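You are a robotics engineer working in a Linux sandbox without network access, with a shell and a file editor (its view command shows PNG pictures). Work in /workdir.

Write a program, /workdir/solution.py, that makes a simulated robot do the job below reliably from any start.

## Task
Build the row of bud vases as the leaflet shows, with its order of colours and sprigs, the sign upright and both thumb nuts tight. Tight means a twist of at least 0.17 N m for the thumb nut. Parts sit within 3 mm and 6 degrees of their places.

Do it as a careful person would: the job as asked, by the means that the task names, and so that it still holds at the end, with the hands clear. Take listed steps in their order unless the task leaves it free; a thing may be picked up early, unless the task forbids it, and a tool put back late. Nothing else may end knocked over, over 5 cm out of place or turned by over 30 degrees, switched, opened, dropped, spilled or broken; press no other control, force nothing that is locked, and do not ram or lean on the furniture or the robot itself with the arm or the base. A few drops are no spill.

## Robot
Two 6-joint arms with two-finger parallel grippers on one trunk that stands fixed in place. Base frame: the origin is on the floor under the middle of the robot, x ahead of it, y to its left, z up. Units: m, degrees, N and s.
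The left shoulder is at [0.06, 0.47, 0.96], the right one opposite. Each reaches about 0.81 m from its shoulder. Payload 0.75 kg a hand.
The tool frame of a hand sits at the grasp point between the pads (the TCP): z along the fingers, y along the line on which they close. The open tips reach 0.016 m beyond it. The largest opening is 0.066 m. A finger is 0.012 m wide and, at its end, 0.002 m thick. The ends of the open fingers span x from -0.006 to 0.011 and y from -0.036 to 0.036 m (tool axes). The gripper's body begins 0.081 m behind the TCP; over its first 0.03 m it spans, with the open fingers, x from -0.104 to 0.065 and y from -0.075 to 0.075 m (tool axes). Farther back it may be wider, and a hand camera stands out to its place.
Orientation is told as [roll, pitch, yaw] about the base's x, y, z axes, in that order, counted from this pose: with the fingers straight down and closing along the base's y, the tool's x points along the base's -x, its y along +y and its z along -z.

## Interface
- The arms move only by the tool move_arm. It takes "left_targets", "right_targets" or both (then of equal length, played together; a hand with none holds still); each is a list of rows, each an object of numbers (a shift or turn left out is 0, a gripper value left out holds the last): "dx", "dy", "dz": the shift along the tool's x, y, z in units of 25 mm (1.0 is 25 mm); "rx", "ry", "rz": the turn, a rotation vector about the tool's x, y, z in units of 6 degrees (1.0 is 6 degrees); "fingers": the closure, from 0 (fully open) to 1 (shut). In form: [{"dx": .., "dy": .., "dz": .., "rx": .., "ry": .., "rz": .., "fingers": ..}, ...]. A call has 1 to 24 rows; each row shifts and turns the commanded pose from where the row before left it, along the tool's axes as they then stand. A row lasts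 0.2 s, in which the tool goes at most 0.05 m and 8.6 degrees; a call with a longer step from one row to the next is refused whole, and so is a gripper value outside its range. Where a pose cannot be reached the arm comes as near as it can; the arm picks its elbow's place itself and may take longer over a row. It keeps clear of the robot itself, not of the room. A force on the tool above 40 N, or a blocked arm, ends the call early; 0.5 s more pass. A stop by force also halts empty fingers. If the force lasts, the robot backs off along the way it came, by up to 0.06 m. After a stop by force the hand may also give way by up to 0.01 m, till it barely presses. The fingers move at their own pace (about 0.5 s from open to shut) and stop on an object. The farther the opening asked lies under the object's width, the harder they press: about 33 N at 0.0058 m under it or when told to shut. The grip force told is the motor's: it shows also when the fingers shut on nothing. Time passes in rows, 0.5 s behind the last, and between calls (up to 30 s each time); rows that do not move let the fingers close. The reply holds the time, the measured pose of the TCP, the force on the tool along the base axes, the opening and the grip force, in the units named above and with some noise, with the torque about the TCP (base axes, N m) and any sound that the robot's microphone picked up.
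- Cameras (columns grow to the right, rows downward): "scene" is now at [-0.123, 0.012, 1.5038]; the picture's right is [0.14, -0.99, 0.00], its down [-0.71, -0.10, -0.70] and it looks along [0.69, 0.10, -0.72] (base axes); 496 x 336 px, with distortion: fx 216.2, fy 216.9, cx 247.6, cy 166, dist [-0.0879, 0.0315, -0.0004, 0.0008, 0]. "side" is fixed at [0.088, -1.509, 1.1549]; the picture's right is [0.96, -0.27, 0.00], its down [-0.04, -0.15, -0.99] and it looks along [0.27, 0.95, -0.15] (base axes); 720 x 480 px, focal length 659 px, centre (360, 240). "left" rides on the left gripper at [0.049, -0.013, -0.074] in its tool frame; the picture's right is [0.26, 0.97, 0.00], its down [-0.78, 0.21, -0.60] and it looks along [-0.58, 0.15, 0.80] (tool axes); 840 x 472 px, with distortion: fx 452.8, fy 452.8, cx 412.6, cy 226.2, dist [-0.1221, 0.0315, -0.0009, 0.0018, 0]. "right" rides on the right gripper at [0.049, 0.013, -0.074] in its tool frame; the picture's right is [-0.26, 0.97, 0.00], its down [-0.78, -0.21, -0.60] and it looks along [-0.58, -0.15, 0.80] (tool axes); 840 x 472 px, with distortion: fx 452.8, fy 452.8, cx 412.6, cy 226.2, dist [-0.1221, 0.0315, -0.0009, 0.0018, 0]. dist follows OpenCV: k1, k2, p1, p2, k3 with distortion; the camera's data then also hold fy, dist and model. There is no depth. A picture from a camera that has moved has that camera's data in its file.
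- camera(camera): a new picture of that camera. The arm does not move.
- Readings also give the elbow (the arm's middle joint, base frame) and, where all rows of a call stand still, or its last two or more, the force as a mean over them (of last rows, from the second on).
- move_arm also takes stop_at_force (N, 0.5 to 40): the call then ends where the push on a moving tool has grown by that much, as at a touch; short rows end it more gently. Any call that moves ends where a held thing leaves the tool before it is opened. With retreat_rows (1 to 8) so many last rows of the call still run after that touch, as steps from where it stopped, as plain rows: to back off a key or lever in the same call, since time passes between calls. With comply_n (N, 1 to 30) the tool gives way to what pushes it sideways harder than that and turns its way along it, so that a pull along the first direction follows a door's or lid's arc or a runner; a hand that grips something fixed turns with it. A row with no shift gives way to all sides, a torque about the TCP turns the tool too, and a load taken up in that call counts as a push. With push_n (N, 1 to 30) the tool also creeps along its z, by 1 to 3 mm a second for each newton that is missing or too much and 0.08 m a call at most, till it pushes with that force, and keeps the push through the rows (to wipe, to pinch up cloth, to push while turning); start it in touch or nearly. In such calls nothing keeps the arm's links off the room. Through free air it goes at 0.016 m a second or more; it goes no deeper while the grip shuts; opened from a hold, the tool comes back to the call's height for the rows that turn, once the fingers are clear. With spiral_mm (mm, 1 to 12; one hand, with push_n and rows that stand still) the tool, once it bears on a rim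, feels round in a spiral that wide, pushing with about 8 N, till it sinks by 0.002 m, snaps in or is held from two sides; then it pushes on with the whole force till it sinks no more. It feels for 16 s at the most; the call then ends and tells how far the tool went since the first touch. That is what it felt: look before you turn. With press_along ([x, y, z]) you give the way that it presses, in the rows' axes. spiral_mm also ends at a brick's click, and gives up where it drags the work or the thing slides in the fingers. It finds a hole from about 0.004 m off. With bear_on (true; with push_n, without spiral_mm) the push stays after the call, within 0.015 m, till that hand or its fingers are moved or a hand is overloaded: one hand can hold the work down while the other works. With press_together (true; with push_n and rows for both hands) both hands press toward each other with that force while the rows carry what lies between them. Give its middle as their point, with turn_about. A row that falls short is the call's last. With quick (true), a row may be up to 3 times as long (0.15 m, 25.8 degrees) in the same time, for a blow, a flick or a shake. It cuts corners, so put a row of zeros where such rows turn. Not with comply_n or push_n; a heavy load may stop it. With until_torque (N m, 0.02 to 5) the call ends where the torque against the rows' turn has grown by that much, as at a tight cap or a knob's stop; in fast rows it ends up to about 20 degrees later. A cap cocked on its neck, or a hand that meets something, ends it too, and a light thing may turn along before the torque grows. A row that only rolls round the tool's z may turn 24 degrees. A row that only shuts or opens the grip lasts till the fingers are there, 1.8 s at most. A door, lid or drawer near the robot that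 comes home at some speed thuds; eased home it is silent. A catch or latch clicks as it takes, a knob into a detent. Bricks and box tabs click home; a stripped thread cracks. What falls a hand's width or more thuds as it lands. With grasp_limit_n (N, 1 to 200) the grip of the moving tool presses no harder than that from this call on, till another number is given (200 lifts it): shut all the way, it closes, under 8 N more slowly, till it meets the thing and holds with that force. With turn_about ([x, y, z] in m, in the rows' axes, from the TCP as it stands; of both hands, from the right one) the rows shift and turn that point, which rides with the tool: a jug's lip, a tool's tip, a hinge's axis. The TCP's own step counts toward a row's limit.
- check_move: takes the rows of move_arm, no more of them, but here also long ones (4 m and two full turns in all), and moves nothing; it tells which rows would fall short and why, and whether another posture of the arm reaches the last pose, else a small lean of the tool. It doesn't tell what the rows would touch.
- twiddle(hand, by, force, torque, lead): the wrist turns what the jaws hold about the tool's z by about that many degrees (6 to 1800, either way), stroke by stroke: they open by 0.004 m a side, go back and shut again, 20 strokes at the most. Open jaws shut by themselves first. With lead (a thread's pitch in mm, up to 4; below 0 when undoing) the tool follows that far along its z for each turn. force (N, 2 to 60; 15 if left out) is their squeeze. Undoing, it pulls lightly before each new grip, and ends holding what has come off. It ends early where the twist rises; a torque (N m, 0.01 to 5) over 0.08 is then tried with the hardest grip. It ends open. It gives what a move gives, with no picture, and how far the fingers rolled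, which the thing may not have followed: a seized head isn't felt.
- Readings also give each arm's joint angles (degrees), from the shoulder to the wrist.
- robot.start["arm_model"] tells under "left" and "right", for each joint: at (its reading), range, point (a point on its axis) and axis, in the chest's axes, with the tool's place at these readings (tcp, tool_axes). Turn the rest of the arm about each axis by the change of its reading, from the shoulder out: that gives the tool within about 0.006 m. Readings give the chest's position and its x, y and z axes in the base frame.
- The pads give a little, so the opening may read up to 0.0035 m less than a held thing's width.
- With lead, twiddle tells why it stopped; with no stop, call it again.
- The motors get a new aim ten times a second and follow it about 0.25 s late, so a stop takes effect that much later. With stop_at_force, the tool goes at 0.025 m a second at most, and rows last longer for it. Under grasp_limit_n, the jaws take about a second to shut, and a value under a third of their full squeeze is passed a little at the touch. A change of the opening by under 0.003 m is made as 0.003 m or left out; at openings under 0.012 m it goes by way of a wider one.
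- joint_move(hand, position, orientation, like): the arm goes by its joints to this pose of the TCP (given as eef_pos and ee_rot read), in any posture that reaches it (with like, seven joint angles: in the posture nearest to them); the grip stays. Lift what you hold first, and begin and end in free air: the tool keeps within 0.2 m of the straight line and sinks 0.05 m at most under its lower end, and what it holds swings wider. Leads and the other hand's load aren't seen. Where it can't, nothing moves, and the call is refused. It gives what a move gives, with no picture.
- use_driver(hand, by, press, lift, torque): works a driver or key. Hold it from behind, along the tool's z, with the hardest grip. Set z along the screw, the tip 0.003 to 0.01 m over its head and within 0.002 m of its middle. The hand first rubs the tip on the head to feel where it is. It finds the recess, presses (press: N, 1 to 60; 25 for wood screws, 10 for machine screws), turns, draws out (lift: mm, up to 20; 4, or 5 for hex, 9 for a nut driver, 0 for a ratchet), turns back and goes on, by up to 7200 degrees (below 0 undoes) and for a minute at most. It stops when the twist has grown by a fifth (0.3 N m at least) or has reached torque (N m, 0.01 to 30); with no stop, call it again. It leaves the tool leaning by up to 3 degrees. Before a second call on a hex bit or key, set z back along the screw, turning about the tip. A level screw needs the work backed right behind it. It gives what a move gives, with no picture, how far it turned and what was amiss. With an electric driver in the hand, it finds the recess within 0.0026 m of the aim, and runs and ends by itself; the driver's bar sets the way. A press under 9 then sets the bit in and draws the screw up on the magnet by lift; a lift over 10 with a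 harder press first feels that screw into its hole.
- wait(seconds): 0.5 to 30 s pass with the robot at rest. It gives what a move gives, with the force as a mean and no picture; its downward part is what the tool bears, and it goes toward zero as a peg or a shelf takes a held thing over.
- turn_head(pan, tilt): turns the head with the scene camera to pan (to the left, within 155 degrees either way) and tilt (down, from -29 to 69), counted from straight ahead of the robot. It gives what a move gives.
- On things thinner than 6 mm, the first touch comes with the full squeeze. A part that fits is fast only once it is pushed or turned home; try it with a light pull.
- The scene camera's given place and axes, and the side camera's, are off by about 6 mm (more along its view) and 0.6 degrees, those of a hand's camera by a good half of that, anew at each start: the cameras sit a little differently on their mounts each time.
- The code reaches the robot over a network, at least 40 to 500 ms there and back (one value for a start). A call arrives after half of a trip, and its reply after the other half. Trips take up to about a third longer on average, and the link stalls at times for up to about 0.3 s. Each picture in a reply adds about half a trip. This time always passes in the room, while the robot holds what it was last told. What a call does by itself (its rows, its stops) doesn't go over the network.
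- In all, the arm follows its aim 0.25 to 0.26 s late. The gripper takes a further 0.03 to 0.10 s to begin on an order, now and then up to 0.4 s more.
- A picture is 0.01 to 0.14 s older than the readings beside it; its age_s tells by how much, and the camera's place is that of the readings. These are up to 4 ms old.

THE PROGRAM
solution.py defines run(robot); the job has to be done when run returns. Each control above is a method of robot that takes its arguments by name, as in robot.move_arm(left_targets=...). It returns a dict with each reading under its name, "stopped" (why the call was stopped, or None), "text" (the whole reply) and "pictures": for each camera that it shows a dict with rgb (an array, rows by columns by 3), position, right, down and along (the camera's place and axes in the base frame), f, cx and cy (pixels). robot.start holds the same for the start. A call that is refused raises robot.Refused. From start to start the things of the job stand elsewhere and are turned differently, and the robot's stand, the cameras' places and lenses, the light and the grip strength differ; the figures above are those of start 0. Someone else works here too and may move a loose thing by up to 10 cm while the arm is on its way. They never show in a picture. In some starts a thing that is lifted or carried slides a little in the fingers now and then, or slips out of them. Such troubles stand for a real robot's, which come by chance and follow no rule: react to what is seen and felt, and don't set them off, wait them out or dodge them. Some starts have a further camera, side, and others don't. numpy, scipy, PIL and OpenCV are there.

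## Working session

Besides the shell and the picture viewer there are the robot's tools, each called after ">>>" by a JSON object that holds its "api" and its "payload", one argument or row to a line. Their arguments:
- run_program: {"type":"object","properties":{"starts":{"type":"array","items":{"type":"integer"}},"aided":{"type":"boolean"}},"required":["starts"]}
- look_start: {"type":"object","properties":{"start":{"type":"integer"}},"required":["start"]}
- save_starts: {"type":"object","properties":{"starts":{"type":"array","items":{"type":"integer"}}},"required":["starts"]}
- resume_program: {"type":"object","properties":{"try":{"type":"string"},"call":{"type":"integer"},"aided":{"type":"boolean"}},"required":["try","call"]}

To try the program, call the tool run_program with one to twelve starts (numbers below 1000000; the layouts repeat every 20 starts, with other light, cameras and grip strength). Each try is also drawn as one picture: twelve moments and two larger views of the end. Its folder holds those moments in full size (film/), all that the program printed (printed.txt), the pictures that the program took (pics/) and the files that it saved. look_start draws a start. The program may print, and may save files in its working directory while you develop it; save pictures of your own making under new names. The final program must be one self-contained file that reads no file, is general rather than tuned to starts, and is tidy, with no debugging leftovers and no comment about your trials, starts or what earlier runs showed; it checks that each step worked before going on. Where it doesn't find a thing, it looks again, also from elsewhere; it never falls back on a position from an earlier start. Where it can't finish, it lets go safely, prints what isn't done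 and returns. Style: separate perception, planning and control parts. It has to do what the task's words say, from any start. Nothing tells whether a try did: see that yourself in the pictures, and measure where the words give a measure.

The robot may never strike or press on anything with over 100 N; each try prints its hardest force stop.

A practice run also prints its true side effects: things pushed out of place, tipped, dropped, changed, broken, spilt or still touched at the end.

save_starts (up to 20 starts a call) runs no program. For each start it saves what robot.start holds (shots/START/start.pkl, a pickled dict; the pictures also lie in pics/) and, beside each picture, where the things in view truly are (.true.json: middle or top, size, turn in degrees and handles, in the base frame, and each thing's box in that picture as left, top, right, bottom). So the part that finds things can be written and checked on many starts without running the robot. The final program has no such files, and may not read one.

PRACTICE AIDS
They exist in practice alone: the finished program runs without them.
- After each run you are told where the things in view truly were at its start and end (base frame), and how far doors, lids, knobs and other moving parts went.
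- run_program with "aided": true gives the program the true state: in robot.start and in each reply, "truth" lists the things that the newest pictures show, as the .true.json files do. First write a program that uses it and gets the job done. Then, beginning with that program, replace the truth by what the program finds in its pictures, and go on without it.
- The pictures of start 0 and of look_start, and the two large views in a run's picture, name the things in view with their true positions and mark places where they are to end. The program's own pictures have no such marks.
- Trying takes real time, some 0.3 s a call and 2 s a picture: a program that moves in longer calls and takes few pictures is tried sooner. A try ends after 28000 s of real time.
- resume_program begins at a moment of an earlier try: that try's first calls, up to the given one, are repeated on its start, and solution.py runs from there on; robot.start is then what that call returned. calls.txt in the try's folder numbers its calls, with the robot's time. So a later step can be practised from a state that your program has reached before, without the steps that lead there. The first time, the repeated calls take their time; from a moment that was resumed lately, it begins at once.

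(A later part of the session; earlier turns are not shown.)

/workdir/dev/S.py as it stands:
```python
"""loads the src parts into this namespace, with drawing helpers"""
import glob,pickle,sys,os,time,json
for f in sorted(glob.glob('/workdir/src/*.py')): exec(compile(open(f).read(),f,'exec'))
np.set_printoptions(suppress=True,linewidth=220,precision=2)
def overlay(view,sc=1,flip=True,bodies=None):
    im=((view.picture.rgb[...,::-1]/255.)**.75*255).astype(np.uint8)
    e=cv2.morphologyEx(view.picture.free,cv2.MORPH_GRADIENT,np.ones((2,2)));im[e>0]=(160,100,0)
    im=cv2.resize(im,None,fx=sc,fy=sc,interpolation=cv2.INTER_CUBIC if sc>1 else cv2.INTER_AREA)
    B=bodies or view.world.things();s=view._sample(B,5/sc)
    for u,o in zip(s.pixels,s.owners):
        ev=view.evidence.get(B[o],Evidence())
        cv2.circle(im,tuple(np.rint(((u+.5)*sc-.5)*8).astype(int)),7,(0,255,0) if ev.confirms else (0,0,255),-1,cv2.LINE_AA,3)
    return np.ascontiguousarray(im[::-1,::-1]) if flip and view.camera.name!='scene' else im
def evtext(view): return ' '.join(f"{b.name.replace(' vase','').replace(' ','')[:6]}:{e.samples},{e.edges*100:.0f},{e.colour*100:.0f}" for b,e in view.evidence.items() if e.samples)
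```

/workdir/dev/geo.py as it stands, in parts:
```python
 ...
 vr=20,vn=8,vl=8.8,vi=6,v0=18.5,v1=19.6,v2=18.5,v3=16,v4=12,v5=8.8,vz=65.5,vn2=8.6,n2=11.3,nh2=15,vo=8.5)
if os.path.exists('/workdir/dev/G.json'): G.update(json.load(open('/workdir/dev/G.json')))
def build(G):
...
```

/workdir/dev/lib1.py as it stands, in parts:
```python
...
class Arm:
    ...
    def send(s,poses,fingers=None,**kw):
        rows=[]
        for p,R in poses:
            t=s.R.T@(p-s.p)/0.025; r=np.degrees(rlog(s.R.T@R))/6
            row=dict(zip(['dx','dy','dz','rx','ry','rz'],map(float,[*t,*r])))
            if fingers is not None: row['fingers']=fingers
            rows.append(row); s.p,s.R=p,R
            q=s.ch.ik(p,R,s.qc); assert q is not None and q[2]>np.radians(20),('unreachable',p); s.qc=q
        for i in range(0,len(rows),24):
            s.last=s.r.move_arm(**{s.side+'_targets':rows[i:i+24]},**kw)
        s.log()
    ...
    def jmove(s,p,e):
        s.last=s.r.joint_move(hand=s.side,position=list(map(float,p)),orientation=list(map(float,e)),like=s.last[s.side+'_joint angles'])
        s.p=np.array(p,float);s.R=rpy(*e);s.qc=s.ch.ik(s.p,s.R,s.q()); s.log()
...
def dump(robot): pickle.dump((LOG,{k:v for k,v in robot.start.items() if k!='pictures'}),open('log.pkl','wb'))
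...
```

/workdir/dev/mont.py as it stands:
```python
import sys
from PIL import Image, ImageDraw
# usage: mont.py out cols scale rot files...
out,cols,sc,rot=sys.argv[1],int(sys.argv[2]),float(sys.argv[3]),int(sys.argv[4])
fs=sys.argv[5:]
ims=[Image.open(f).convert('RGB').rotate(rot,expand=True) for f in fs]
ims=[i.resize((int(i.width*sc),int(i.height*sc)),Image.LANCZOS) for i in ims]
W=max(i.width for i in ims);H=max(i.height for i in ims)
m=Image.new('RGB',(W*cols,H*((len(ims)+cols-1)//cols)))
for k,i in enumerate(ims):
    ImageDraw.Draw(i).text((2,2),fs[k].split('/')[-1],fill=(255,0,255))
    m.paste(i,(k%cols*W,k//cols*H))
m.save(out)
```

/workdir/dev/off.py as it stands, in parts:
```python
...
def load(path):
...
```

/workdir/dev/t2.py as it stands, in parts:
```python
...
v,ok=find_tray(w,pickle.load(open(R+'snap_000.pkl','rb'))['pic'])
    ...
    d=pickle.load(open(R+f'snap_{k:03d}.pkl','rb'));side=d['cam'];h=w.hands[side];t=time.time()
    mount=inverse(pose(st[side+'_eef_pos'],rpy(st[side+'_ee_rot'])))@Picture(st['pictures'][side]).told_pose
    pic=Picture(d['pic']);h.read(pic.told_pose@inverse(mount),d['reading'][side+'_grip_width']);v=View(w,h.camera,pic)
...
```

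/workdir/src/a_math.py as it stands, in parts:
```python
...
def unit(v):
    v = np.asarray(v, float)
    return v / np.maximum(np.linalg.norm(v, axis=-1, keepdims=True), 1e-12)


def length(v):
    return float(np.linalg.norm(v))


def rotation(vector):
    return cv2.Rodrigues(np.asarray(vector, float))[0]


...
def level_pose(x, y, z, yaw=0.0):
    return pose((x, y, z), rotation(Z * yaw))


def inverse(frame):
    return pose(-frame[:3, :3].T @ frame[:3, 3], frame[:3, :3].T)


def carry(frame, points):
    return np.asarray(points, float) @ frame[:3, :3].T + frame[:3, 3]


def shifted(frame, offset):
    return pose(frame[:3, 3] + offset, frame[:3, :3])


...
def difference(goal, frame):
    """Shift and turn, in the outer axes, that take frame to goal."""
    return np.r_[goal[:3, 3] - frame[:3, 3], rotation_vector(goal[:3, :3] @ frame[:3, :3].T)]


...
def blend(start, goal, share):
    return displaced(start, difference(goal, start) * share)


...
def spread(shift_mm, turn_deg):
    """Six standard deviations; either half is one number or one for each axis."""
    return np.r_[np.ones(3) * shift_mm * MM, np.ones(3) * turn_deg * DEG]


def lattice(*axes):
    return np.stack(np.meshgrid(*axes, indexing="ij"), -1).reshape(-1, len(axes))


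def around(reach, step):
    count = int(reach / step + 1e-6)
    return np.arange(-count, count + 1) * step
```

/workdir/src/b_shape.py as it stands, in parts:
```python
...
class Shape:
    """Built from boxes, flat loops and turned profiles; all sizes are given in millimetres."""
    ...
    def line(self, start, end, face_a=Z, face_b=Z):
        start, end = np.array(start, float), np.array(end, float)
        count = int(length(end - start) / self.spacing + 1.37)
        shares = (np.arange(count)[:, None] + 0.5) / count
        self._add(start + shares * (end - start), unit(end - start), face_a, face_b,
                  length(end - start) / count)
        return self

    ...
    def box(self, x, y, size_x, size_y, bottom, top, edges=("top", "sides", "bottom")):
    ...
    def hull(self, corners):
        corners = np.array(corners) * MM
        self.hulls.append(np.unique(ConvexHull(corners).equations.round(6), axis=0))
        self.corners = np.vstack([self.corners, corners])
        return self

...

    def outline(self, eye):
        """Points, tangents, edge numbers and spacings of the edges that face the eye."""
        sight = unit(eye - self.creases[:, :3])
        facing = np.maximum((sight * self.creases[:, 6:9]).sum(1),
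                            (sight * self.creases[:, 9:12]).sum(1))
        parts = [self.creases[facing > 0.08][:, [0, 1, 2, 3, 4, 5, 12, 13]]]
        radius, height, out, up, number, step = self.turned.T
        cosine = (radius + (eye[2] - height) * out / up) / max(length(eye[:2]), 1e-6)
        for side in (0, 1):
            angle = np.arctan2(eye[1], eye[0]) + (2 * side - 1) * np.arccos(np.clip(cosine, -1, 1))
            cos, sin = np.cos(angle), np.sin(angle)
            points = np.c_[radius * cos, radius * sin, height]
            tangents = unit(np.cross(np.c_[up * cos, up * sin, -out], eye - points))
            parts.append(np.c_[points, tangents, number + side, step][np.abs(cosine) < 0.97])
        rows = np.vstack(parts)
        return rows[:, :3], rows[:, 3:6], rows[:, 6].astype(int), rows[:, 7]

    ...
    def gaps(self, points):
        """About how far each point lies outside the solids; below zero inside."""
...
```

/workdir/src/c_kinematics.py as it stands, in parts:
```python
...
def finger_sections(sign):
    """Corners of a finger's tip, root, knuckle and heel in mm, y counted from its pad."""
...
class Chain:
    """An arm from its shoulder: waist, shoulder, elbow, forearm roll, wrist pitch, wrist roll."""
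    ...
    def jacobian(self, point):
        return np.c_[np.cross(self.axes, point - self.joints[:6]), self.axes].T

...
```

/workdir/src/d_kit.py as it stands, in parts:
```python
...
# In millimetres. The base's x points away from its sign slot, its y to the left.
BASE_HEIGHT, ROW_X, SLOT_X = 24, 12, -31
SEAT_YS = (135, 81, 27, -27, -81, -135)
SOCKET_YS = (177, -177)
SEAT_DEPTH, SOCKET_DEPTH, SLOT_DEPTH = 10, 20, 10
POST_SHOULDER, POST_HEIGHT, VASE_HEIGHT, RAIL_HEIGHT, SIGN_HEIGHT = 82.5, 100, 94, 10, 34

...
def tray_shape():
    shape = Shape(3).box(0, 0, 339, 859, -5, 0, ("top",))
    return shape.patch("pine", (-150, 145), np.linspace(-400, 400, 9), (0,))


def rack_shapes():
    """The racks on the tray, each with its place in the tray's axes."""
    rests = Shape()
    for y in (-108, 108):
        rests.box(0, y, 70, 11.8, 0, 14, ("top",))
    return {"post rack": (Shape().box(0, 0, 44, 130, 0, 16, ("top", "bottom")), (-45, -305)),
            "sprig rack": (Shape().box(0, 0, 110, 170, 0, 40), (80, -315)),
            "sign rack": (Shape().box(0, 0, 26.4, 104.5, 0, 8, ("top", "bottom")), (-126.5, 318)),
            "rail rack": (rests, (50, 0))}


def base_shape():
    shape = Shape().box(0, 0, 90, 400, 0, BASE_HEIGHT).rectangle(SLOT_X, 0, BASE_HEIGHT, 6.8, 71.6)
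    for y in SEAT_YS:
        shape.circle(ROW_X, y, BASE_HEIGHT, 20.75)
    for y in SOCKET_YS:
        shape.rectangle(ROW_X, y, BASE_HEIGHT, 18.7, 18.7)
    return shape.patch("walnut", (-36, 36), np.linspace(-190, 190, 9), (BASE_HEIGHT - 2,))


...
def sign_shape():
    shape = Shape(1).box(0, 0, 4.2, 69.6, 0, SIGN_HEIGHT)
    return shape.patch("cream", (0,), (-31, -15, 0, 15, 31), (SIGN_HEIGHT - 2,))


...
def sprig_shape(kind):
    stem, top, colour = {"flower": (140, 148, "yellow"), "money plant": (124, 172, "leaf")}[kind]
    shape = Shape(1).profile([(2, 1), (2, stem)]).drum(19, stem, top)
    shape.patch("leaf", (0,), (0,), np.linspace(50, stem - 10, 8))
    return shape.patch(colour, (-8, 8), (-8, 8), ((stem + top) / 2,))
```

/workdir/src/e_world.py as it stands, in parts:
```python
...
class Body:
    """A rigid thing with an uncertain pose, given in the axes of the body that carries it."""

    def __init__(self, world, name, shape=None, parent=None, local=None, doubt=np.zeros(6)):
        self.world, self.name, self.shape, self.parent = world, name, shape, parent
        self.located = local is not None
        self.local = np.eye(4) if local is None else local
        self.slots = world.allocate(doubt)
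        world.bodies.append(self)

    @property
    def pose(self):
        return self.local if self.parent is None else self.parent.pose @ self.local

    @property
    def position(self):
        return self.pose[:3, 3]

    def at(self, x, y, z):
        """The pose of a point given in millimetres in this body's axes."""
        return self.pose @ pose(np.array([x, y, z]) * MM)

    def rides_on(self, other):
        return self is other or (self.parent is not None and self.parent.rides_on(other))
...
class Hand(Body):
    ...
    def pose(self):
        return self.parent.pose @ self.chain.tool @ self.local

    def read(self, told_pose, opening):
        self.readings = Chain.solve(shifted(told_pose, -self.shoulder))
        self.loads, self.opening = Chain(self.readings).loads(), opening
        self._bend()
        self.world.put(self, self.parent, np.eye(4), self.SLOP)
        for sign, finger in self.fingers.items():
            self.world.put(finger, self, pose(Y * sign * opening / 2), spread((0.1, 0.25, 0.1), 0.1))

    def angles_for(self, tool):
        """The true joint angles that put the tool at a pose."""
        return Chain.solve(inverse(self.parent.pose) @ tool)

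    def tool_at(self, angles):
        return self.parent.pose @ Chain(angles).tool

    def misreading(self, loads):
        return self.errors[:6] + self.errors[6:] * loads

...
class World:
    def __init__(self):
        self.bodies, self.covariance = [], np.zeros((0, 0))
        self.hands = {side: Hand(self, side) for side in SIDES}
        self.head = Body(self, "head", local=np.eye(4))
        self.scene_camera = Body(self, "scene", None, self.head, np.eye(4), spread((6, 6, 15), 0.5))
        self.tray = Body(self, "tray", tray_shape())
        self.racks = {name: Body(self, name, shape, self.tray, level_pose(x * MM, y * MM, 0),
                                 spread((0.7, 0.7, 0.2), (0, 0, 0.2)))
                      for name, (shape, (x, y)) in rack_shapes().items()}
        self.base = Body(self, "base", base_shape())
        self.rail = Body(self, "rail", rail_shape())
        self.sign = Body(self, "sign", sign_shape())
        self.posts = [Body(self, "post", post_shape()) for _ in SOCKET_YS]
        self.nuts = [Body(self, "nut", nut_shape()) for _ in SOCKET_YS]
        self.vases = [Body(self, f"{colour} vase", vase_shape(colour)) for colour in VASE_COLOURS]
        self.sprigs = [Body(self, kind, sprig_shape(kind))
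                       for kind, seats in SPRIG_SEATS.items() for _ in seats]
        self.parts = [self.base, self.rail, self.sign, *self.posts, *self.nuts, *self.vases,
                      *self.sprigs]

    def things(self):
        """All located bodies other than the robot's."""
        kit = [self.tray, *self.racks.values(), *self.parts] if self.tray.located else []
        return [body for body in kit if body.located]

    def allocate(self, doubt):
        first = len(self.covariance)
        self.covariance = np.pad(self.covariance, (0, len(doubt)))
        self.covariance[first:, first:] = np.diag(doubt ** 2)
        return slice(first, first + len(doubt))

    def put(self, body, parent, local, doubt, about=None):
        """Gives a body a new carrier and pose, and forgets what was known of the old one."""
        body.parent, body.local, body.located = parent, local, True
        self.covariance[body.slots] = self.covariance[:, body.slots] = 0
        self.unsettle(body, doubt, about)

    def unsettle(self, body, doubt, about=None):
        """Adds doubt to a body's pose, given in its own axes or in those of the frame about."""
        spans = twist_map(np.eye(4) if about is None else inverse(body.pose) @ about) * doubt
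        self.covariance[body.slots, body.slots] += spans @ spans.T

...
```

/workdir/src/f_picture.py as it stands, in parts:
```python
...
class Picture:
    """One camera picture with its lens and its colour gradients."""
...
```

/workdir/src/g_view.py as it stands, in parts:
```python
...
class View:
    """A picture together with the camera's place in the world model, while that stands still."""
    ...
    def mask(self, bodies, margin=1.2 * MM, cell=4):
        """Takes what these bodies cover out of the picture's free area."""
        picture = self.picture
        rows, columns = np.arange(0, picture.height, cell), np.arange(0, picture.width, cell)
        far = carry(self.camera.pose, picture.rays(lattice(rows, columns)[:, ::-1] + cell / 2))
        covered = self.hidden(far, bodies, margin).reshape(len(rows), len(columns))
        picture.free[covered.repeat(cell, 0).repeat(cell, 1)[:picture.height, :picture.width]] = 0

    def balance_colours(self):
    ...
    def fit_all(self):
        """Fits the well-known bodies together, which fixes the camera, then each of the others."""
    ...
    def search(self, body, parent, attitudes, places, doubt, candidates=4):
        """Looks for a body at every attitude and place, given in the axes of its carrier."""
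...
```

```bash
cd /workdir/src; df -h /workdir | tail -1; du -sh ../runs; python3 - <<'E'
s=open('d_kit.py').read()
s=s.replace('box(0, 0, 26.4, 104.5, 0, 8, ("top", "bottom")), (-126.5, 318)','box(0, 0, 30, 98.5, 0, 8, ("top", "bottom")), (-125, 320)')
s=s.replace("82.5, 100, 94, 10, 34","82.5, 100, 94, 10, 30").replace("box(0, 0, 4.2, 69.6,","box(0, 0, 4.9, 69.6,")
s=s.replace("def base_shape():",'''def surroundings_shape():
    """Room to stay out of: the table, the leaflet leaning behind the tray, and what lies beside."""
    shape = Shape().box(0, 0, 900, 1600, -100, -TRAY_HEIGHT, ())
    for y in (-630, 630):
        shape.box(0, y, 500, 380, -100, 60, ())
    return shape.hull([(x, y, z) for x, z in ((170, 0), (400, 0), (400, 300), (250, 300))
                       for y in (-450, 450)])


def base_shape():''')
s=s.replace("BASE_HEIGHT, ROW_X, SLOT_X = 24, 12, -31","TRAY_HEIGHT, REST_HEIGHT = 4, 14\nBASE_HEIGHT, ROW_X, SLOT_X = 24, 12, -31").replace("box(0, 0, 339, 859, -5, 0,","box(0, 0, 339, 859, -TRAY_HEIGHT, 0,").replace("70, 11.8, 0, 14,","70, 11.8, 0, REST_HEIGHT,")
open('d_kit.py','w').write(s)
s=open('e_world.py').read()
s=s.replace('''        self.base = Body''','''        self.surroundings = Body(self, "surroundings", surroundings_shape(), self.tray, np.eye(4))
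        self.base = Body''')
s=s.replace('''    @property
    def position(self):''','''    @property
    def kind(self):
        return self.name.split()[-1]

    @property
    def position(self):''')
s=s.replace('Body(self, kind, sprig_shape(kind))','Body(self, f"{kind} sprig", sprig_shape(kind))')
s=s.replace('''    def allocate(self''','''    def held_by(self, hand):
        return next((part for part in self.parts if part.located and part.parent is hand), None)

    def allocate(self''')
open('e_world.py','w').write(s)
E
cat > i_plan.py <<'E'
# =====================================================================================
# Planning: viewpoints, grips and routes
# =====================================================================================

PAD = np.array([0.003, 0, 0.010])  # where the fingers bear, in the tool's axes
ANY_TURN = tuple(range(0, 360, 15))
QUARTER_TURNS = (0, 90, 180, 270)


@dataclass
class Handling:
    """How a kind of part is gripped, in millimetres, newtons and degrees, in its own axes."""
    width: float
    opening: float
    force: float
    spots: tuple
    headings: tuple
    tilts: tuple    # the best one first
    turns: tuple    # those about its upright axis that leave it as good as before


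HANDLING = {
    "post": Handling(18, 36, 30, ((0, 0, 66),), QUARTER_TURNS, (15, 0, 30, 45, 60), QUARTER_TURNS),
    "vase": Handling(17.6, 34, 20, ((0, 0, 82),), ANY_TURN, (25, 15, 35, 45, 55, 65), ANY_TURN),
    "sign": Handling(5, 18, 20, ((0, 0, 23),), (90, 270), (15, 0, 25, 35, 45), (0,)),
    "rail": Handling(38, 54, 35, ((0, 0, 6), (0, 54, 6), (0, -54, 6)), (90, 270),
                     (20, 10, 30, 35, 40, 45), (0, 180)),
    "nut": Handling(24, 42, 20, ((0, 0, 9),), ANY_TURN, (0,), ANY_TURN),
    "sprig": Handling(4, 20, 8, ((0, 0, 105), (0, 0, 115)), ANY_TURN, (65, 55, 75, 85), ANY_TURN),
}


@dataclass
class Grip:
    hand: Hand
    tool: np.ndarray   # in the part's axes
    turn: np.ndarray   # of the part against the axes of its goal


def hand_axes(heading, tilt):
    """Fingers down, then swung forward by tilt, with forward lying along heading."""
    return rotation(Z * heading) @ rotation(-Y * tilt) @ FINGERS_DOWN


def backed(tool, distance):
    return tool @ pose(-Z * distance)


def gripper_points(opening):
    """Points over the gripper's outside, in the tool's axes."""
    points = []
    for sign in (1, -1):
        sections = finger_sections(sign) * MM + Y * sign * opening / 2
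        sections = np.concatenate([sections, (sections + np.roll(sections, 1, axis=1)) / 2], axis=1)
        points += [*np.linspace(sections[0], sections[1], 9), *np.linspace(*sections[2:], 3)]
    for low, high in (((-35, -75, -111), (35, 75, -81)), ((35, -28, -100), (66, 28, -62)),
                      ((-104, -25, -170), (-35, 25, -95)), ((-35, -35, -230), (35, 35, -111))):
        block = lattice(*(np.linspace(a, b, (b - a) // 22 + 2) for a, b in zip(low, high)))
        points.append(block[((block == low) | (block == high)).any(1)] * MM)
    return np.vstack(points)


class Planner:
    LEAST_ELBOW = 34 * DEG

    def __init__(self, world):
        self.world = world

    def strain(self, hand, tool):
        """Zero for an easy posture, growing toward the arm's limits, infinite beyond them."""
        _, _, elbow, forearm, pitch, roll = np.abs(hand.angles_for(tool))
        if (elbow < self.LEAST_ELBOW or not 14 * DEG < pitch < 118 * DEG
                or forearm > 115 * DEG or roll > 150 * DEG):
            return np.inf
        return (max(0, 3 - elbow / (20 * DEG)) ** 2 + max(0, 2.3 - pitch / (15 * DEG)) ** 2
                + 0.15 * forearm ** 2 + 0.15 * roll ** 2)

    def clearance(self, tools, points, ignore=(), enough=0.04):
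        """The least gap between points that ride on the tool and everything around."""
        points = np.vstack([carry(tool, points) for tool in tools])
        for body in [self.world.surroundings, *self.world.things()]:
            if body not in ignore:
                local = carry(inverse(body.pose), points)
                corners = body.shape.corners
                near = ((local > corners.min(0) - enough) & (local < corners.max(0) + enough)).all(1)
                if near.any():
                    enough = min(enough, body.shape.gaps(local[near]).min())
                if enough < 0:
                    break
        return enough

    def viewpoint(self, hand, target, distance, swing=0.0, tilt=0.0):
        """The tool pose that shows target clear of the fingers; swing counts from the arm's line."""
        outward = target - hand.shoulder
        axes = hand_axes(np.arctan2(outward[1], outward[0]) + swing, tilt)
        sight = unit((-0.45, 0.12 * SIDES[hand.side], 0.9))
        return pose(target - axes @ (hand.camera.local[:3, 3] + distance * sight), axes)

    def grip(self, part, goal, hands, rise, handling=None):
        """The best way for one hand to take a part to its goal, coming down from rise above it."""
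        handling, best, least = handling or HANDLING[part.kind], None, np.inf
        points, start = gripper_points(handling.opening * MM), part.pose
        pad = PAD * (part.kind != "nut", 1, 1)

        def cheapest(hand, tools, ignore):
            strains = [max(self.strain(hand, shifted(tool, Z * up)) for up in (0, rise))
                       + 0.3 * self.strain(hand, backed(tool, 0.05)) for tool in tools]
            choice, cost = None, np.inf
            for k in np.argsort(strains):
                if strains[k] >= min(cost, least):
                    break
                way = [backed(tools[k], back) for back in (0, 0.02, 0.05)]
                gap = self.clearance(way, points, ignore, 0.012)
                gap = self.clearance([shifted(tools[k], Z * rise * up) for up in (0.5, 1)],
                                     points, [part], gap)
                total = strains[k] + 3 * (1 - gap / 0.012) ** 2 if gap > 1.5 * MM else np.inf
                if total < cost:
                    choice, cost = k, total
            return choice, cost

        turns = [pose(axes=rotation(Z * turn * DEG)) for turn in handling.turns]
        free = handling.headings == handling.turns
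        groups = [handling.headings] if free else [[heading] for heading in handling.headings]
        for hand, spot, tilt, headings in itertools.product(hands, handling.spots, handling.tilts, groups):
            tools = [pose(np.array(spot) * MM, hand_axes(heading * DEG, tilt * DEG)) @ pose(-pad)
                     for heading in headings]
            taken, taking = cheapest(hand, [start @ tool for tool in tools], ())
            if taken is None:
                continue
            turned, placing = cheapest(hand, [goal @ turn @ tools[taken] for turn in turns], [part])
            cost = (taking + placing + ((tilt - handling.tilts[0]) / 30) ** 2
                    + length(np.subtract(spot, handling.spots[0])) / 30)
            if cost < least:
                best, least = Grip(hand, tools[taken], turns[turned]), cost
        return best

    def straight(self, hand, start, goal, step):
        """Joint angles along a straight line, at most step apart."""
        gap = difference(goal, start)
        count = int(max(length(gap[:3]), length(gap[3:]) * 0.3) / step) + 1
        path = [hand.angles_for(blend(start, goal, (k + 1) / count)) for k in range(count)]
        for angles in path:
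            angles[2] = max(angles[2], self.LEAST_ELBOW - 8 * DEG)
        return path

    def route(self, hand, goal, margin):
        """Joint angles up, across and down to a tool pose, as low as the things between allow."""
        start, held, points = hand.pose, self.world.held_by(hand), gripper_points(hand.opening)
        if held:
            points = np.vstack([points, carry(held.local, held.shape.surface())])
        needed = 0.8 * self.clearance([start, goal], points, [held], margin)
        lowest, best = max(start[2, 3], goal[2, 3]), None
        for height in [0, *(lowest + np.arange(0, 0.22, 0.02))]:
            first, last = (shifted(end, Z * max(0, height - end[2, 3])) for end in (start, goal))
            up = self.straight(hand, start, first, 0.02)
            down = self.straight(hand, last, last, 1) + self.straight(hand, last, goal, 0.02)
            count = int(np.abs((down[0] - up[-1]) * (0.7, 0.7, 0.5, 0.3, 0.3, 0.3)).max() / 0.02) + 2
            path = [*up, *np.linspace(up[-1], down[0], count)[1:-1], *down]
            gap = self.clearance([hand.tool_at(angles) for angles in path], points, [held], margin)
            if best is None or gap > best[0] + MM:
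                best = gap, path
            if gap >= needed > 0:
                return path
        return best[1]


E
python3 - <<'E'
s=open('b_shape.py').read()
s=s.replace("    def outline(self, eye):",'''    def surface(self):
        """Points spread over the outside."""
        sides = [self.outline(eye)[0][::6] for eye in (X + Z / 9, Y - Z / 9, -X - Y)]
        return np.vstack([self.corners, *sides])

    def outline(self, eye):''')
open('b_shape.py','w').write(s)
E
cat > j_control.py <<'E'
# =====================================================================================
# Control: the link to the robot, and moves of its soft arms
# =====================================================================================

class Setback(Exception):
    """A step did not work out; the text says what was seen or felt."""


class Link:
    """Passes calls to the robot and keeps the world model's hands in step with the replies."""

    def __init__(self, robot, world):
        self.robot, self.world, self.readings = robot, world, {}
        self._take(robot.start)
        self.mounts = {}
        for side in SIDES:
            picture = Picture(self.robot.camera(camera=side)["pictures"][side])
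            self.mounts[side] = inverse(self.told_pose(side)) @ picture.told_pose

    def call(self, name, **arguments):
        try:
            return self._take(getattr(self.robot, name)(**arguments))
        except self.robot.Refused as refusal:
            raise Setback(f"{name} was refused: {refusal}") from refusal

    def picture(self, camera):
        picture = Picture(self.robot.camera(camera=camera)["pictures"][camera])
        if camera in SIDES:
            hand = self.world.hands[camera]
            hand.read(picture.told_pose @ inverse(self.mounts[camera]), hand.opening)
        else:
            self.world.head.local = picture.told_pose
        return picture

    def told_pose(self, side):
        turn = Rotation.from_euler("xyz", self.readings[f"{side}_ee_rot"], degrees=True)
        return pose(self.readings[f"{side}_eef_pos"], turn.as_matrix() @ FINGERS_DOWN)

    def _take(self, reply):
        self.readings.update({key: value for key, value in reply.items() if key != "pictures"})
        for side, hand in self.world.hands.items():
            hand.read(self.told_pose(side), self.readings[f"{side}_grip_width"])
        return reply


class Arm:
    """Aims each joint past its goal by what sag and friction will take off again."""

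    STIFFNESS = np.array([43, 265, 227, 78, 60, 10.4])           # N m for a radian
    SAG = np.array([0, 0.13, 0.14, 0.3, 0.5, 0]) * DEG           # for a N m of load
    PLAY = np.array([0.27, 0.2, 0.4, 0.12, 0.1, 0.3]) * DEG
    LOADED_PLAY = np.array([0, 0.06, 0, 0, 0, 0]) * DEG          # for a N m of load
    ROW_UNITS = np.repeat([0.025, 6 * DEG], 3)
    ROW_KEYS = ("dx", "dy", "dz", "rx", "ry", "rz")
    ROWS_A_CALL = 24

    def __init__(self, link, planner, hand):
        self.link, self.planner, self.hand, self.side = link, planner, hand, hand.side
        self.aim = link.told_pose(self.side)
        self.aim_known = False
        self.senses = np.zeros(6, int)   # the way that each joint was last driven
        self.trim = np.zeros((2, 6))     # learnt extra lead, for either way of each joint

    @property
    def angles(self):
        return self.hand.chain.angles

    def travel(self, goal, margin=0.02, opening=None):
        if not self.aim_known:
            self.take_aim()
        self.follow(self.planner.route(self.hand, goal, margin), opening)
        if length(goal[:3, 3] - self.hand.position) > 0.025:
            raise Setback(f"the {self.side} hand did not get where it was sent")

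    def slide(self, goal, step=0.01, **options):
        self.follow(self.planner.straight(self.hand, self.hand.pose, goal, step), **options)

    def settle(self, goal, tolerance, point=PAD, tries=6):
        """Nudges the hand till a point given in its axes is within tolerance of its place."""
        for _ in range(tries):
            miss = carry(goal, point) - carry(self.hand.pose, point)
            if length(miss * (1, 1, 0.6)) < tolerance:
                return
            self.slide(goal)

    def follow(self, path, opening=None, push=None):
        """Drives through true joint angles; push, a force on the work, marks a move in touch."""
        aims, last = [], self.angles
        for angles in path:
            moved = np.abs(angles - last) > 0.04 * DEG
            self.senses = np.where(moved, angles > last, self.senses).astype(int)
            last = np.where(moved, angles, last)
            aims.append(self._aim_for(angles, np.zeros(3) if push is None else push))
        self._send(aims + aims[-1:], opening)
        if push is None:
            miss = np.clip(path[-1] - self.angles, -DEG, DEG)
            self.trim += 0.15 * miss
            self.trim[self.senses, np.arange(6)] += np.array([4, 4, 4, 1, 1, 3]) / 10 * miss

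    def set_fingers(self, opening, force=None):
        options = {} if force is None else {"grasp_limit_n": force}
        self._send([self.aim] * (2 if force is None else 5), opening, **options)

    def take_aim(self):
        """Rows count on from the robot's own aim, which only a move to a named pose tells."""
        self.aim = self._aim_for(self.angles, np.zeros(3))
        turn = Rotation.from_matrix(self.aim[:3, :3] @ FINGERS_DOWN).as_euler("xyz", degrees=True)
        self.link.call("joint_move", hand=self.side, position=self.aim[:3, 3].tolist(),
                       orientation=turn.tolist(), like=self.link.readings[f"{self.side}_joint angles"])
        self.aim_known = True

    def guess_aim(self):
        self.aim, self.aim_known = self._aim_for(self.angles, np.zeros(3)), False

    def _aim_for(self, angles, push):
        chain = Chain(angles)
        loads = chain.loads()
        play = (self.PLAY + self.LOADED_PLAY * np.abs(loads)) * (2 * self.senses - 1)
        lead = play + self.trim[self.senses, np.arange(6)] - self.SAG * loads
        lead += push @ chain.jacobian(carry(chain.tool, PAD))[:3] / self.STIFFNESS
        return shifted(Chain(angles - self.hand.misreading(loads) + lead).tool, self.hand.shoulder)

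    def _send(self, aims, opening=None, **options):
        rows = []
        for aim in aims:
            start, gap = self.aim, difference(aim, self.aim)
            count = int(max(length(gap[:3]) / 0.048, length(gap[3:]) / (8.3 * DEG))) + 1
            for k in range(count):
                between = blend(start, aim, (k + 1) / count)
                step = difference(inverse(self.aim) @ between, np.eye(4)) / self.ROW_UNITS
                rows.append(dict(zip(self.ROW_KEYS, step.round(7).tolist())))
                self.aim = between
        if opening is not None:
            rows[0]["fingers"] = float(np.clip(1 - opening / FULL_OPENING, 0, 1))
        for first in range(0, len(rows), self.ROWS_A_CALL):
            targets = {f"{self.side}_targets": rows[first:first + self.ROWS_A_CALL]}
            stopped = self.link.call("move_arm", **targets, **options)["stopped"]
            if stopped:
                self.guess_aim()
                raise Setback(f"the {self.side} arm was stopped: {stopped}")


E
cat > h_eyes.py <<'E'
# =====================================================================================
# Perception: looking at the scene
# =====================================================================================

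class Eyes:
    def __init__(self, link, world):
        self.link, self.world = link, world

    def look(self, hand, at_fingers=False):
        view = View(self.world, hand.camera, self.link.picture(hand.side))
        if at_fingers:
            view.fit(list(hand.fingers.values()))
        view.mask(hand.fingers.values())
        view.fit_all()
        return view

    def find_tray(self):
        world = self.world
        view = View(world, world.scene_camera, self.link.picture("scene"))
        attitudes = [level_pose(0, 0, 0, yaw) for yaw in around(12 * DEG, 3 * DEG)]
        places = lattice(np.arange(0.35, 0.75, 0.012), around(0.2, 0.012), np.arange(0.69, 0.82, 0.03))
        if view.search(world.tray, None, attitudes, places, spread((10, 10, 15), (0, 0, 2))):
            view.balance_colours()
            for part in (world.base, world.rail):
                self.find_standing(view, part)
        return view

    def expect_in_racks(self):
        world, racks = self.world, self.world.racks
        for post, y in zip(world.posts, (40, -40)):
            world.put(post, racks["post rack"], pose(Y * y * MM), spread((0.7, 0.7, 0.1), (1, 1, 2)))
        world.put(world.sign, racks["sign rack"], np.eye(4), spread((0.7, 1, 0.1), (0.2, 3, 1)))
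        rack = racks["sprig rack"]
        for sprig, (x, y) in zip(world.sprigs, lattice((35, -35), (60, 0, -60))):
            world.put(sprig, rack, level_pose(x * MM, y * MM, 0),
                      spread((0.8, 0.8, 0.1), (2.5, 2.5, 0)), rack.at(x, y, 25))

    def find_standing(self, view, part):
        if part.kind in ("base", "rail"):
            height = REST_HEIGHT * MM * (part.kind == "rail")
            attitudes = [level_pose(0, 0, height, yaw) for yaw in around(30 * DEG, 3 * DEG)]
            places = lattice(around(0.2, 0.008), around(0.2, 0.008), (0,))
            return view.search(part, self.world.tray, attitudes, places, spread((6, 6, 0.1), (0, 0, 2)))
        places = lattice(around(0.2, 0.003), around(0.45, 0.003), (0,))
        return view.search(part, self.world.tray, [np.eye(4)], places, spread((3, 3, 0.1), 0))


E
cat > k_job.py <<'E'
# =====================================================================================
# The job
# =====================================================================================

class Job:
    def __init__(self, robot):
        self.world = World()
        self.link = Link(robot, self.world)
        self.eyes = Eyes(self.link, self.world)
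        self.planner = Planner(self.world)
        self.arms = {hand: Arm(self.link, self.planner, hand) for hand in self.world.hands.values()}

    def park(self, hand):
        rest = pose(hand.shoulder + (0.26, 0.04 * SIDES[hand.side], 0.06), FINGERS_DOWN)
        if length(rest[:3, 3] - hand.position) > 0.05:
            self.arms[hand].travel(rest, 0.04)

    def use(self, hand):
        for other in self.arms:
            if other is not hand:
                self.park(other)
        return self.arms[hand]

    def survey(self):
        world = self.world
        for hand in self.arms:
            self.park(hand)
        self.link.call("turn_head", pan=0, tilt=48)
        self.eyes.find_tray()
        self.eyes.expect_in_racks()
        for hand in self.arms:
            arm, sign = self.use(hand), SIDES[hand.side]
            for x, y, distance, swing, tilt, opening in (
                    (-10, 310, 0.38, 0, 0, 66), (-50, 310, 0.32, 35, 15, 66), (-30, 130, 0.30, -25, 0, 66),
                    (-68, -20, 0.26, 10, 30, 45), (-68, 120, 0.22, 45, 10, 45)):
                target = world.tray.at(x, sign * y, 25)[:3, 3]
                arm.travel(self.planner.viewpoint(hand, target, distance, sign * swing * DEG, tilt * DEG),
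                           0.04, opening * MM)
                view = self.eyes.look(hand, at_fingers=True)
                for part in world.vases + world.nuts:
                    if not part.located and (part in world.vases) == (sign > 0):
                        self.eyes.find_standing(view, part)

    def pick(self, part, goal, rise, hands=None):
        world, handling = self.world, HANDLING[part.kind]
        grip = self.planner.grip(part, goal, hands or list(self.arms), rise)
        if grip is None:
            raise Setback("no grip")
        hand = grip.hand
        arm = self.use(hand)
        arm.travel(backed(part.pose @ grip.tool, 0.05), opening=max(handling.opening, 40) * MM)
        self.eyes.look(hand)
        arm.slide(backed(part.pose @ grip.tool, 0.02), opening=handling.opening * MM)
        arm.slide(part.pose @ grip.tool)
        self.eyes.look(hand)
        arm.settle(part.pose @ grip.tool, 0.8 * MM)
        arm.set_fingers(0, handling.force)
        local = inverse(hand.pose) @ part.pose
        world.put(part, hand, local, spread((1, 0.7, 1), (1, 2, 1.5)), hand.pose @ pose(PAD))
        self.eyes.look(hand)
        arm.slide(shifted(hand.pose, part.pose[:3, 2] * rise), 0.006)
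        world.unsettle(part, spread((0.7, 0.3, 0.7), (1, 2, 1)), hand.pose @ pose(PAD))
        self.eyes.look(hand)
        return arm, grip
E
cd ../dev; cat > H.py <<'E'
"""dev harness: logging robot, overlays, checkpoints"""
import S
from S import *
import traceback,gzip
class D: calls=0;looks=0;log=None;job=None;truth=None;clock=0;pics=0
def log(*a): print(*a,file=D.log,flush=True)
def mm(v): return '('+' '.join(f'{x*1e3:.1f}' for x in v)+')'
def d6(e): return mm(e[:3])+'('+' '.join(f'{x/DEG:.1f}' for x in e[3:])+')'
S.log=log;S.mm=mm;S.d6=d6
class Spy:
    def __init__(s,r): s.r=r;s.start=r.start;s.Refused=r.Refused
    def __reduce__(s): return (int,())
    def __getattr__(s,n):
        def f(**k):
            try: o=getattr(s.r,n)(**k)
            except s.r.Refused as e: D.calls+=1;log('REFUSED',n,e);raise
            D.calls+=1;D.clock=o.get('clock',D.clock)
            if o.get('truth'): D.truth=o['truth']
            if n=='camera': D.data=o['pictures'][k['camera']]
            extra={a:b for a,b in o.items() if not a.startswith(('left','right','chest','head')) and a not in('text','pictures','truth','clock','taken','stopped')}
            if o.get('stopped') or extra or n=='twiddle': log(f'#{D.calls}',n,o.get('stopped'),extra)
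            print(D.calls,n,o['text'].replace('\n',' | '),file=D.text,flush=True)
            return o
        return f
def save_view(v,before):
    D.looks+=1;im=overlay(v,2 if v.camera.name=='scene' else 1);cv2.imwrite(f'v{D.looks:03d}.jpg',im)
    ev=' '.join(f"{b.name.replace(' vase','').replace(' ','')[:5]}:{e.samples},{e.edges*100:.0f},{e.colour*100:.0f}" for b,e in v.evidence.items() if (e.samples>=12 and not e.confirms and b.kind!='rack') or isinstance(b.parent,Hand) and b.kind!='finger')
    log(f'  v{D.looks} #{D.calls} {v.camera.name[0]}',ev)
def hook():
    look=Eyes.look;ft=Eyes.find_tray;pic=Link.picture
    def picture(s,c):
        p=pic(s,c);d=dict(D.data);d['rgb']=cv2.imencode('.jpg',d['rgb'],[cv2.IMWRITE_JPEG_QUALITY,98,cv2.IMWRITE_JPEG_SAMPLING_FACTOR,cv2.IMWRITE_JPEG_SAMPLING_FACTOR_444])[1]
        with gzip.open(f'w{D.looks+1:03d}.gz','wb',1) as f: pickle.dump((s.world,c,d),f)
        return p
    def l(s,*a,**k): v=look(s,*a,**k);save_view(v,None);return v
    def t(s,*a,**k): v=ft(s,*a,**k);save_view(v,None);return v
    Eyes.look=l;Eyes.find_tray=t;Link.picture=picture
def checkpoint(name):
    pickle.dump((D.job,D.calls,D.looks),open(f'ck_{name}.pkl','wb'));log(f'== {name} call {D.calls} t {D.clock}')
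def main(robot,script,resume=None):
    D.log=open('log.txt','w');D.text=open('text.txt','w');hook();spy=Spy(robot)
    try:
        if resume:
            s=os.getcwd().split('start')[-1].split('_')[0]
            D.job,D.calls,D.looks=pickle.load(open(glob.glob(f'/workdir/runs/{resume[0]}_start{s}/ck_{resume[1]}.pkl')[0],'rb'));D.job.link.robot=spy
        else: D.job=Job(spy)
        script(D.job)
    except Exception: log(traceback.format_exc());print(traceback.format_exc()[-600:])
    log('end call',D.calls,'t',D.clock)
E
cd ..; cat > solution.py <<'E'
import sys; sys.path.insert(0,'/workdir/dev')
from H import *
def script(j):
    w=j.world
    j.survey();checkpoint('survey')
    p=w.posts[1];goal=lambda:w.base.at(ROW_X,SOCKET_YS[1],BASE_HEIGHT)
    arm,g=j.pick(p,goal(),.03);h=arm.hand;log('width',h.opening,'inhand',d6(difference(p.local,inverse(g.tool))))
    T=lambda up:shifted(goal()@g.turn,Z*up*MM)@inverse(p.local)
    def rep(t): log(t,d6(difference(p.pose,goal()@g.turn)),j.link.readings[h.side+'_force'])
    arm.travel(T(12));rep('hover');j.eyes.look(h);rep('looked');checkpoint('hover')
    for k in range(5): arm.slide(T(3));rep('settle')
    j.eyes.look(h);rep('looked')
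    arm.slide(T(-4),.002,push=0*Z);rep('down');j.eyes.look(h);rep('looked')
    arm.slide(T(-8),.002,push=0*Z);rep('down');j.eyes.look(h);rep('looked')
def run(robot): main(robot,script)
E
python3 -c "import solution"
```

```text
/dev/vda        252G  1.8G   80G   3% /
324M	../runs
```

>>> {"api": "run_program", "payload": {
  "starts": [1]
}}

```text
start 1: the program ran to its end; ended at 144 s after 62 calls; force stops 0; side effects: vr post1 is still touched; picture: runs/006_start1/film.png
truly, at the start (base frame, m): vase stand base middle [0.457, 0.022, 0.761], turned -90.0 degrees; square post middle [0.492, -0.243, 0.799], turned -90.0 degrees; square post middle [0.492, -0.323, 0.799], turned -90.0 degrees; red bud vase middle [0.582, 0.277, 0.796], turned -90.0 degrees; money plant sprig middle [0.656, -0.235, 0.835], turned -90.0 degrees; orange bud vase middle [0.497, 0.277, 0.796], turned -40.0 degrees; yellow silk flower middle [0.58, -0.231, 0.824], turned -90.0 degrees; white bud vase middle [0.582, 0.342, 0.796], turned 10.0 degrees; money plant sprig middle [0.656, -0.295, 0.835], turned -90.0 degrees; green bud vase middle [0.497, 0.407, 0.796], turned 60.0 degrees; yellow silk flower middle [0.58, -0.291, 0.824], turned -90.0 degrees; blue bud vase middle [0.582, 0.407, 0.796], turned 110.0 degrees; money plant sprig middle [0.656, -0.355, 0.835], turned -90.0 degrees; purple bud vase middle [0.497, 0.342, 0.796], turned 160.0 degrees; yellow silk flower middle [0.58, -0.351, 0.824], turned -90.0 degrees; neck rail middle [0.587, 0.022, 0.768], turned -90.0 degrees
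truly, at the end (base frame, m): vase stand base middle [0.457, 0.022, 0.761], turned -90.0 degrees; square post middle [0.492, -0.243, 0.799], turned -90.0 degrees; square post middle [0.467, -0.155, 0.816], turned -90.0 degrees; red bud vase middle [0.582, 0.277, 0.796], turned -90.0 degrees; money plant sprig middle [0.656, -0.235, 0.835], turned -90.0 degrees; orange bud vase middle [0.497, 0.277, 0.796], turned -40.0 degrees; yellow silk flower middle [0.58, -0.231, 0.824], turned -90.0 degrees; white bud vase middle [0.582, 0.342, 0.796], turned 10.0 degrees; money plant sprig middle [0.656, -0.295, 0.835], turned -90.0 degrees; green bud vase middle [0.497, 0.407, 0.796], turned 60.0 degrees; yellow silk flower middle [0.58, -0.291, 0.824], turned -90.0 degrees; blue bud vase middle [0.582, 0.407, 0.796], turned 110.0 degrees; money plant sprig middle [0.656, -0.355, 0.835], turned -90.0 degrees; purple bud vase middle [0.497, 0.342, 0.796], turned 160.0 degrees; yellow silk flower middle [0.58, -0.351, 0.824], turned -90.0 degrees; neck rail middle [0.587, 0.022, 0.768], turned -90.0 degrees
```

```bash
cd /workdir; cat runs/006_start1/log.txt; python3 dev/mont.py dev/m.png 3 0.7 0 runs/006_start1/v0{11,12,13,14,15,16,17,18,19}.jpg
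```

```text
  v1 #10 s 
  v2 #12 l 
  v3 #14 l 
  v4 #17 l 
  v5 #19 l 
  v6 #21 l 
  v7 #26 r 
  v8 #28 r 
  v9 #31 r 
  v10 #33 r 
  v11 #35 r 
== survey call 35 t 100.2
  v12 #37 r 
  v13 #40 r 
  v14 #48 r post:127,76,67
  v15 #50 r post:133,77,66
width 0.0168 inhand (0.9 -0.4 1.5)(0.0 1.5 -0.7)
hover (-0.0 0.0 10.3)(0.1 0.0 0.1) [2.5, 1.6, 3.1]
  v16 #52 r post:135,77,65
looked (-0.1 -0.5 9.9)(0.2 0.2 -0.1) [2.5, 1.6, 3.1]
== hover call 52 t 130.9
settle (1.7 -0.7 2.6)(-0.1 -0.1 -0.1) [0.5, -1.8, 3.0]
settle (0.5 0.1 1.7)(-0.0 -0.0 -0.1) [9.8, 7.9, -3.3]
settle (-0.1 -0.2 3.1)(-0.0 -0.0 -0.1) [10.4, 8.4, -3.7]
settle (-1.5 1.0 2.9)(0.2 0.2 0.4) [10.0, 8.1, -3.2]
settle (0.1 1.2 3.0)(0.3 -0.2 -0.0) [-1.8, -1.9, 1.0]
  v17 #58 r post:137,76,62
looked (0.1 0.9 3.2)(0.3 -0.0 -0.2) [-1.8, -1.9, 1.0]
down (-1.6 0.1 -2.4)(-0.1 0.1 -0.2) [-2.8, -3.2, 4.1]
  v18 #60 r post:139,77,61
looked (-1.5 -0.3 -2.0)(-0.0 0.1 -0.3) [-2.8, -3.2, 4.1]
down (-1.0 0.2 -7.6)(-0.1 0.1 -0.1) [-1.8, -0.6, 3.4]
  v19 #62 r post:137,76,58
looked (-1.3 0.1 -7.4)(-0.0 0.3 -0.1) [-1.8, -0.6, 3.4]
end call 62 t 143.4
```

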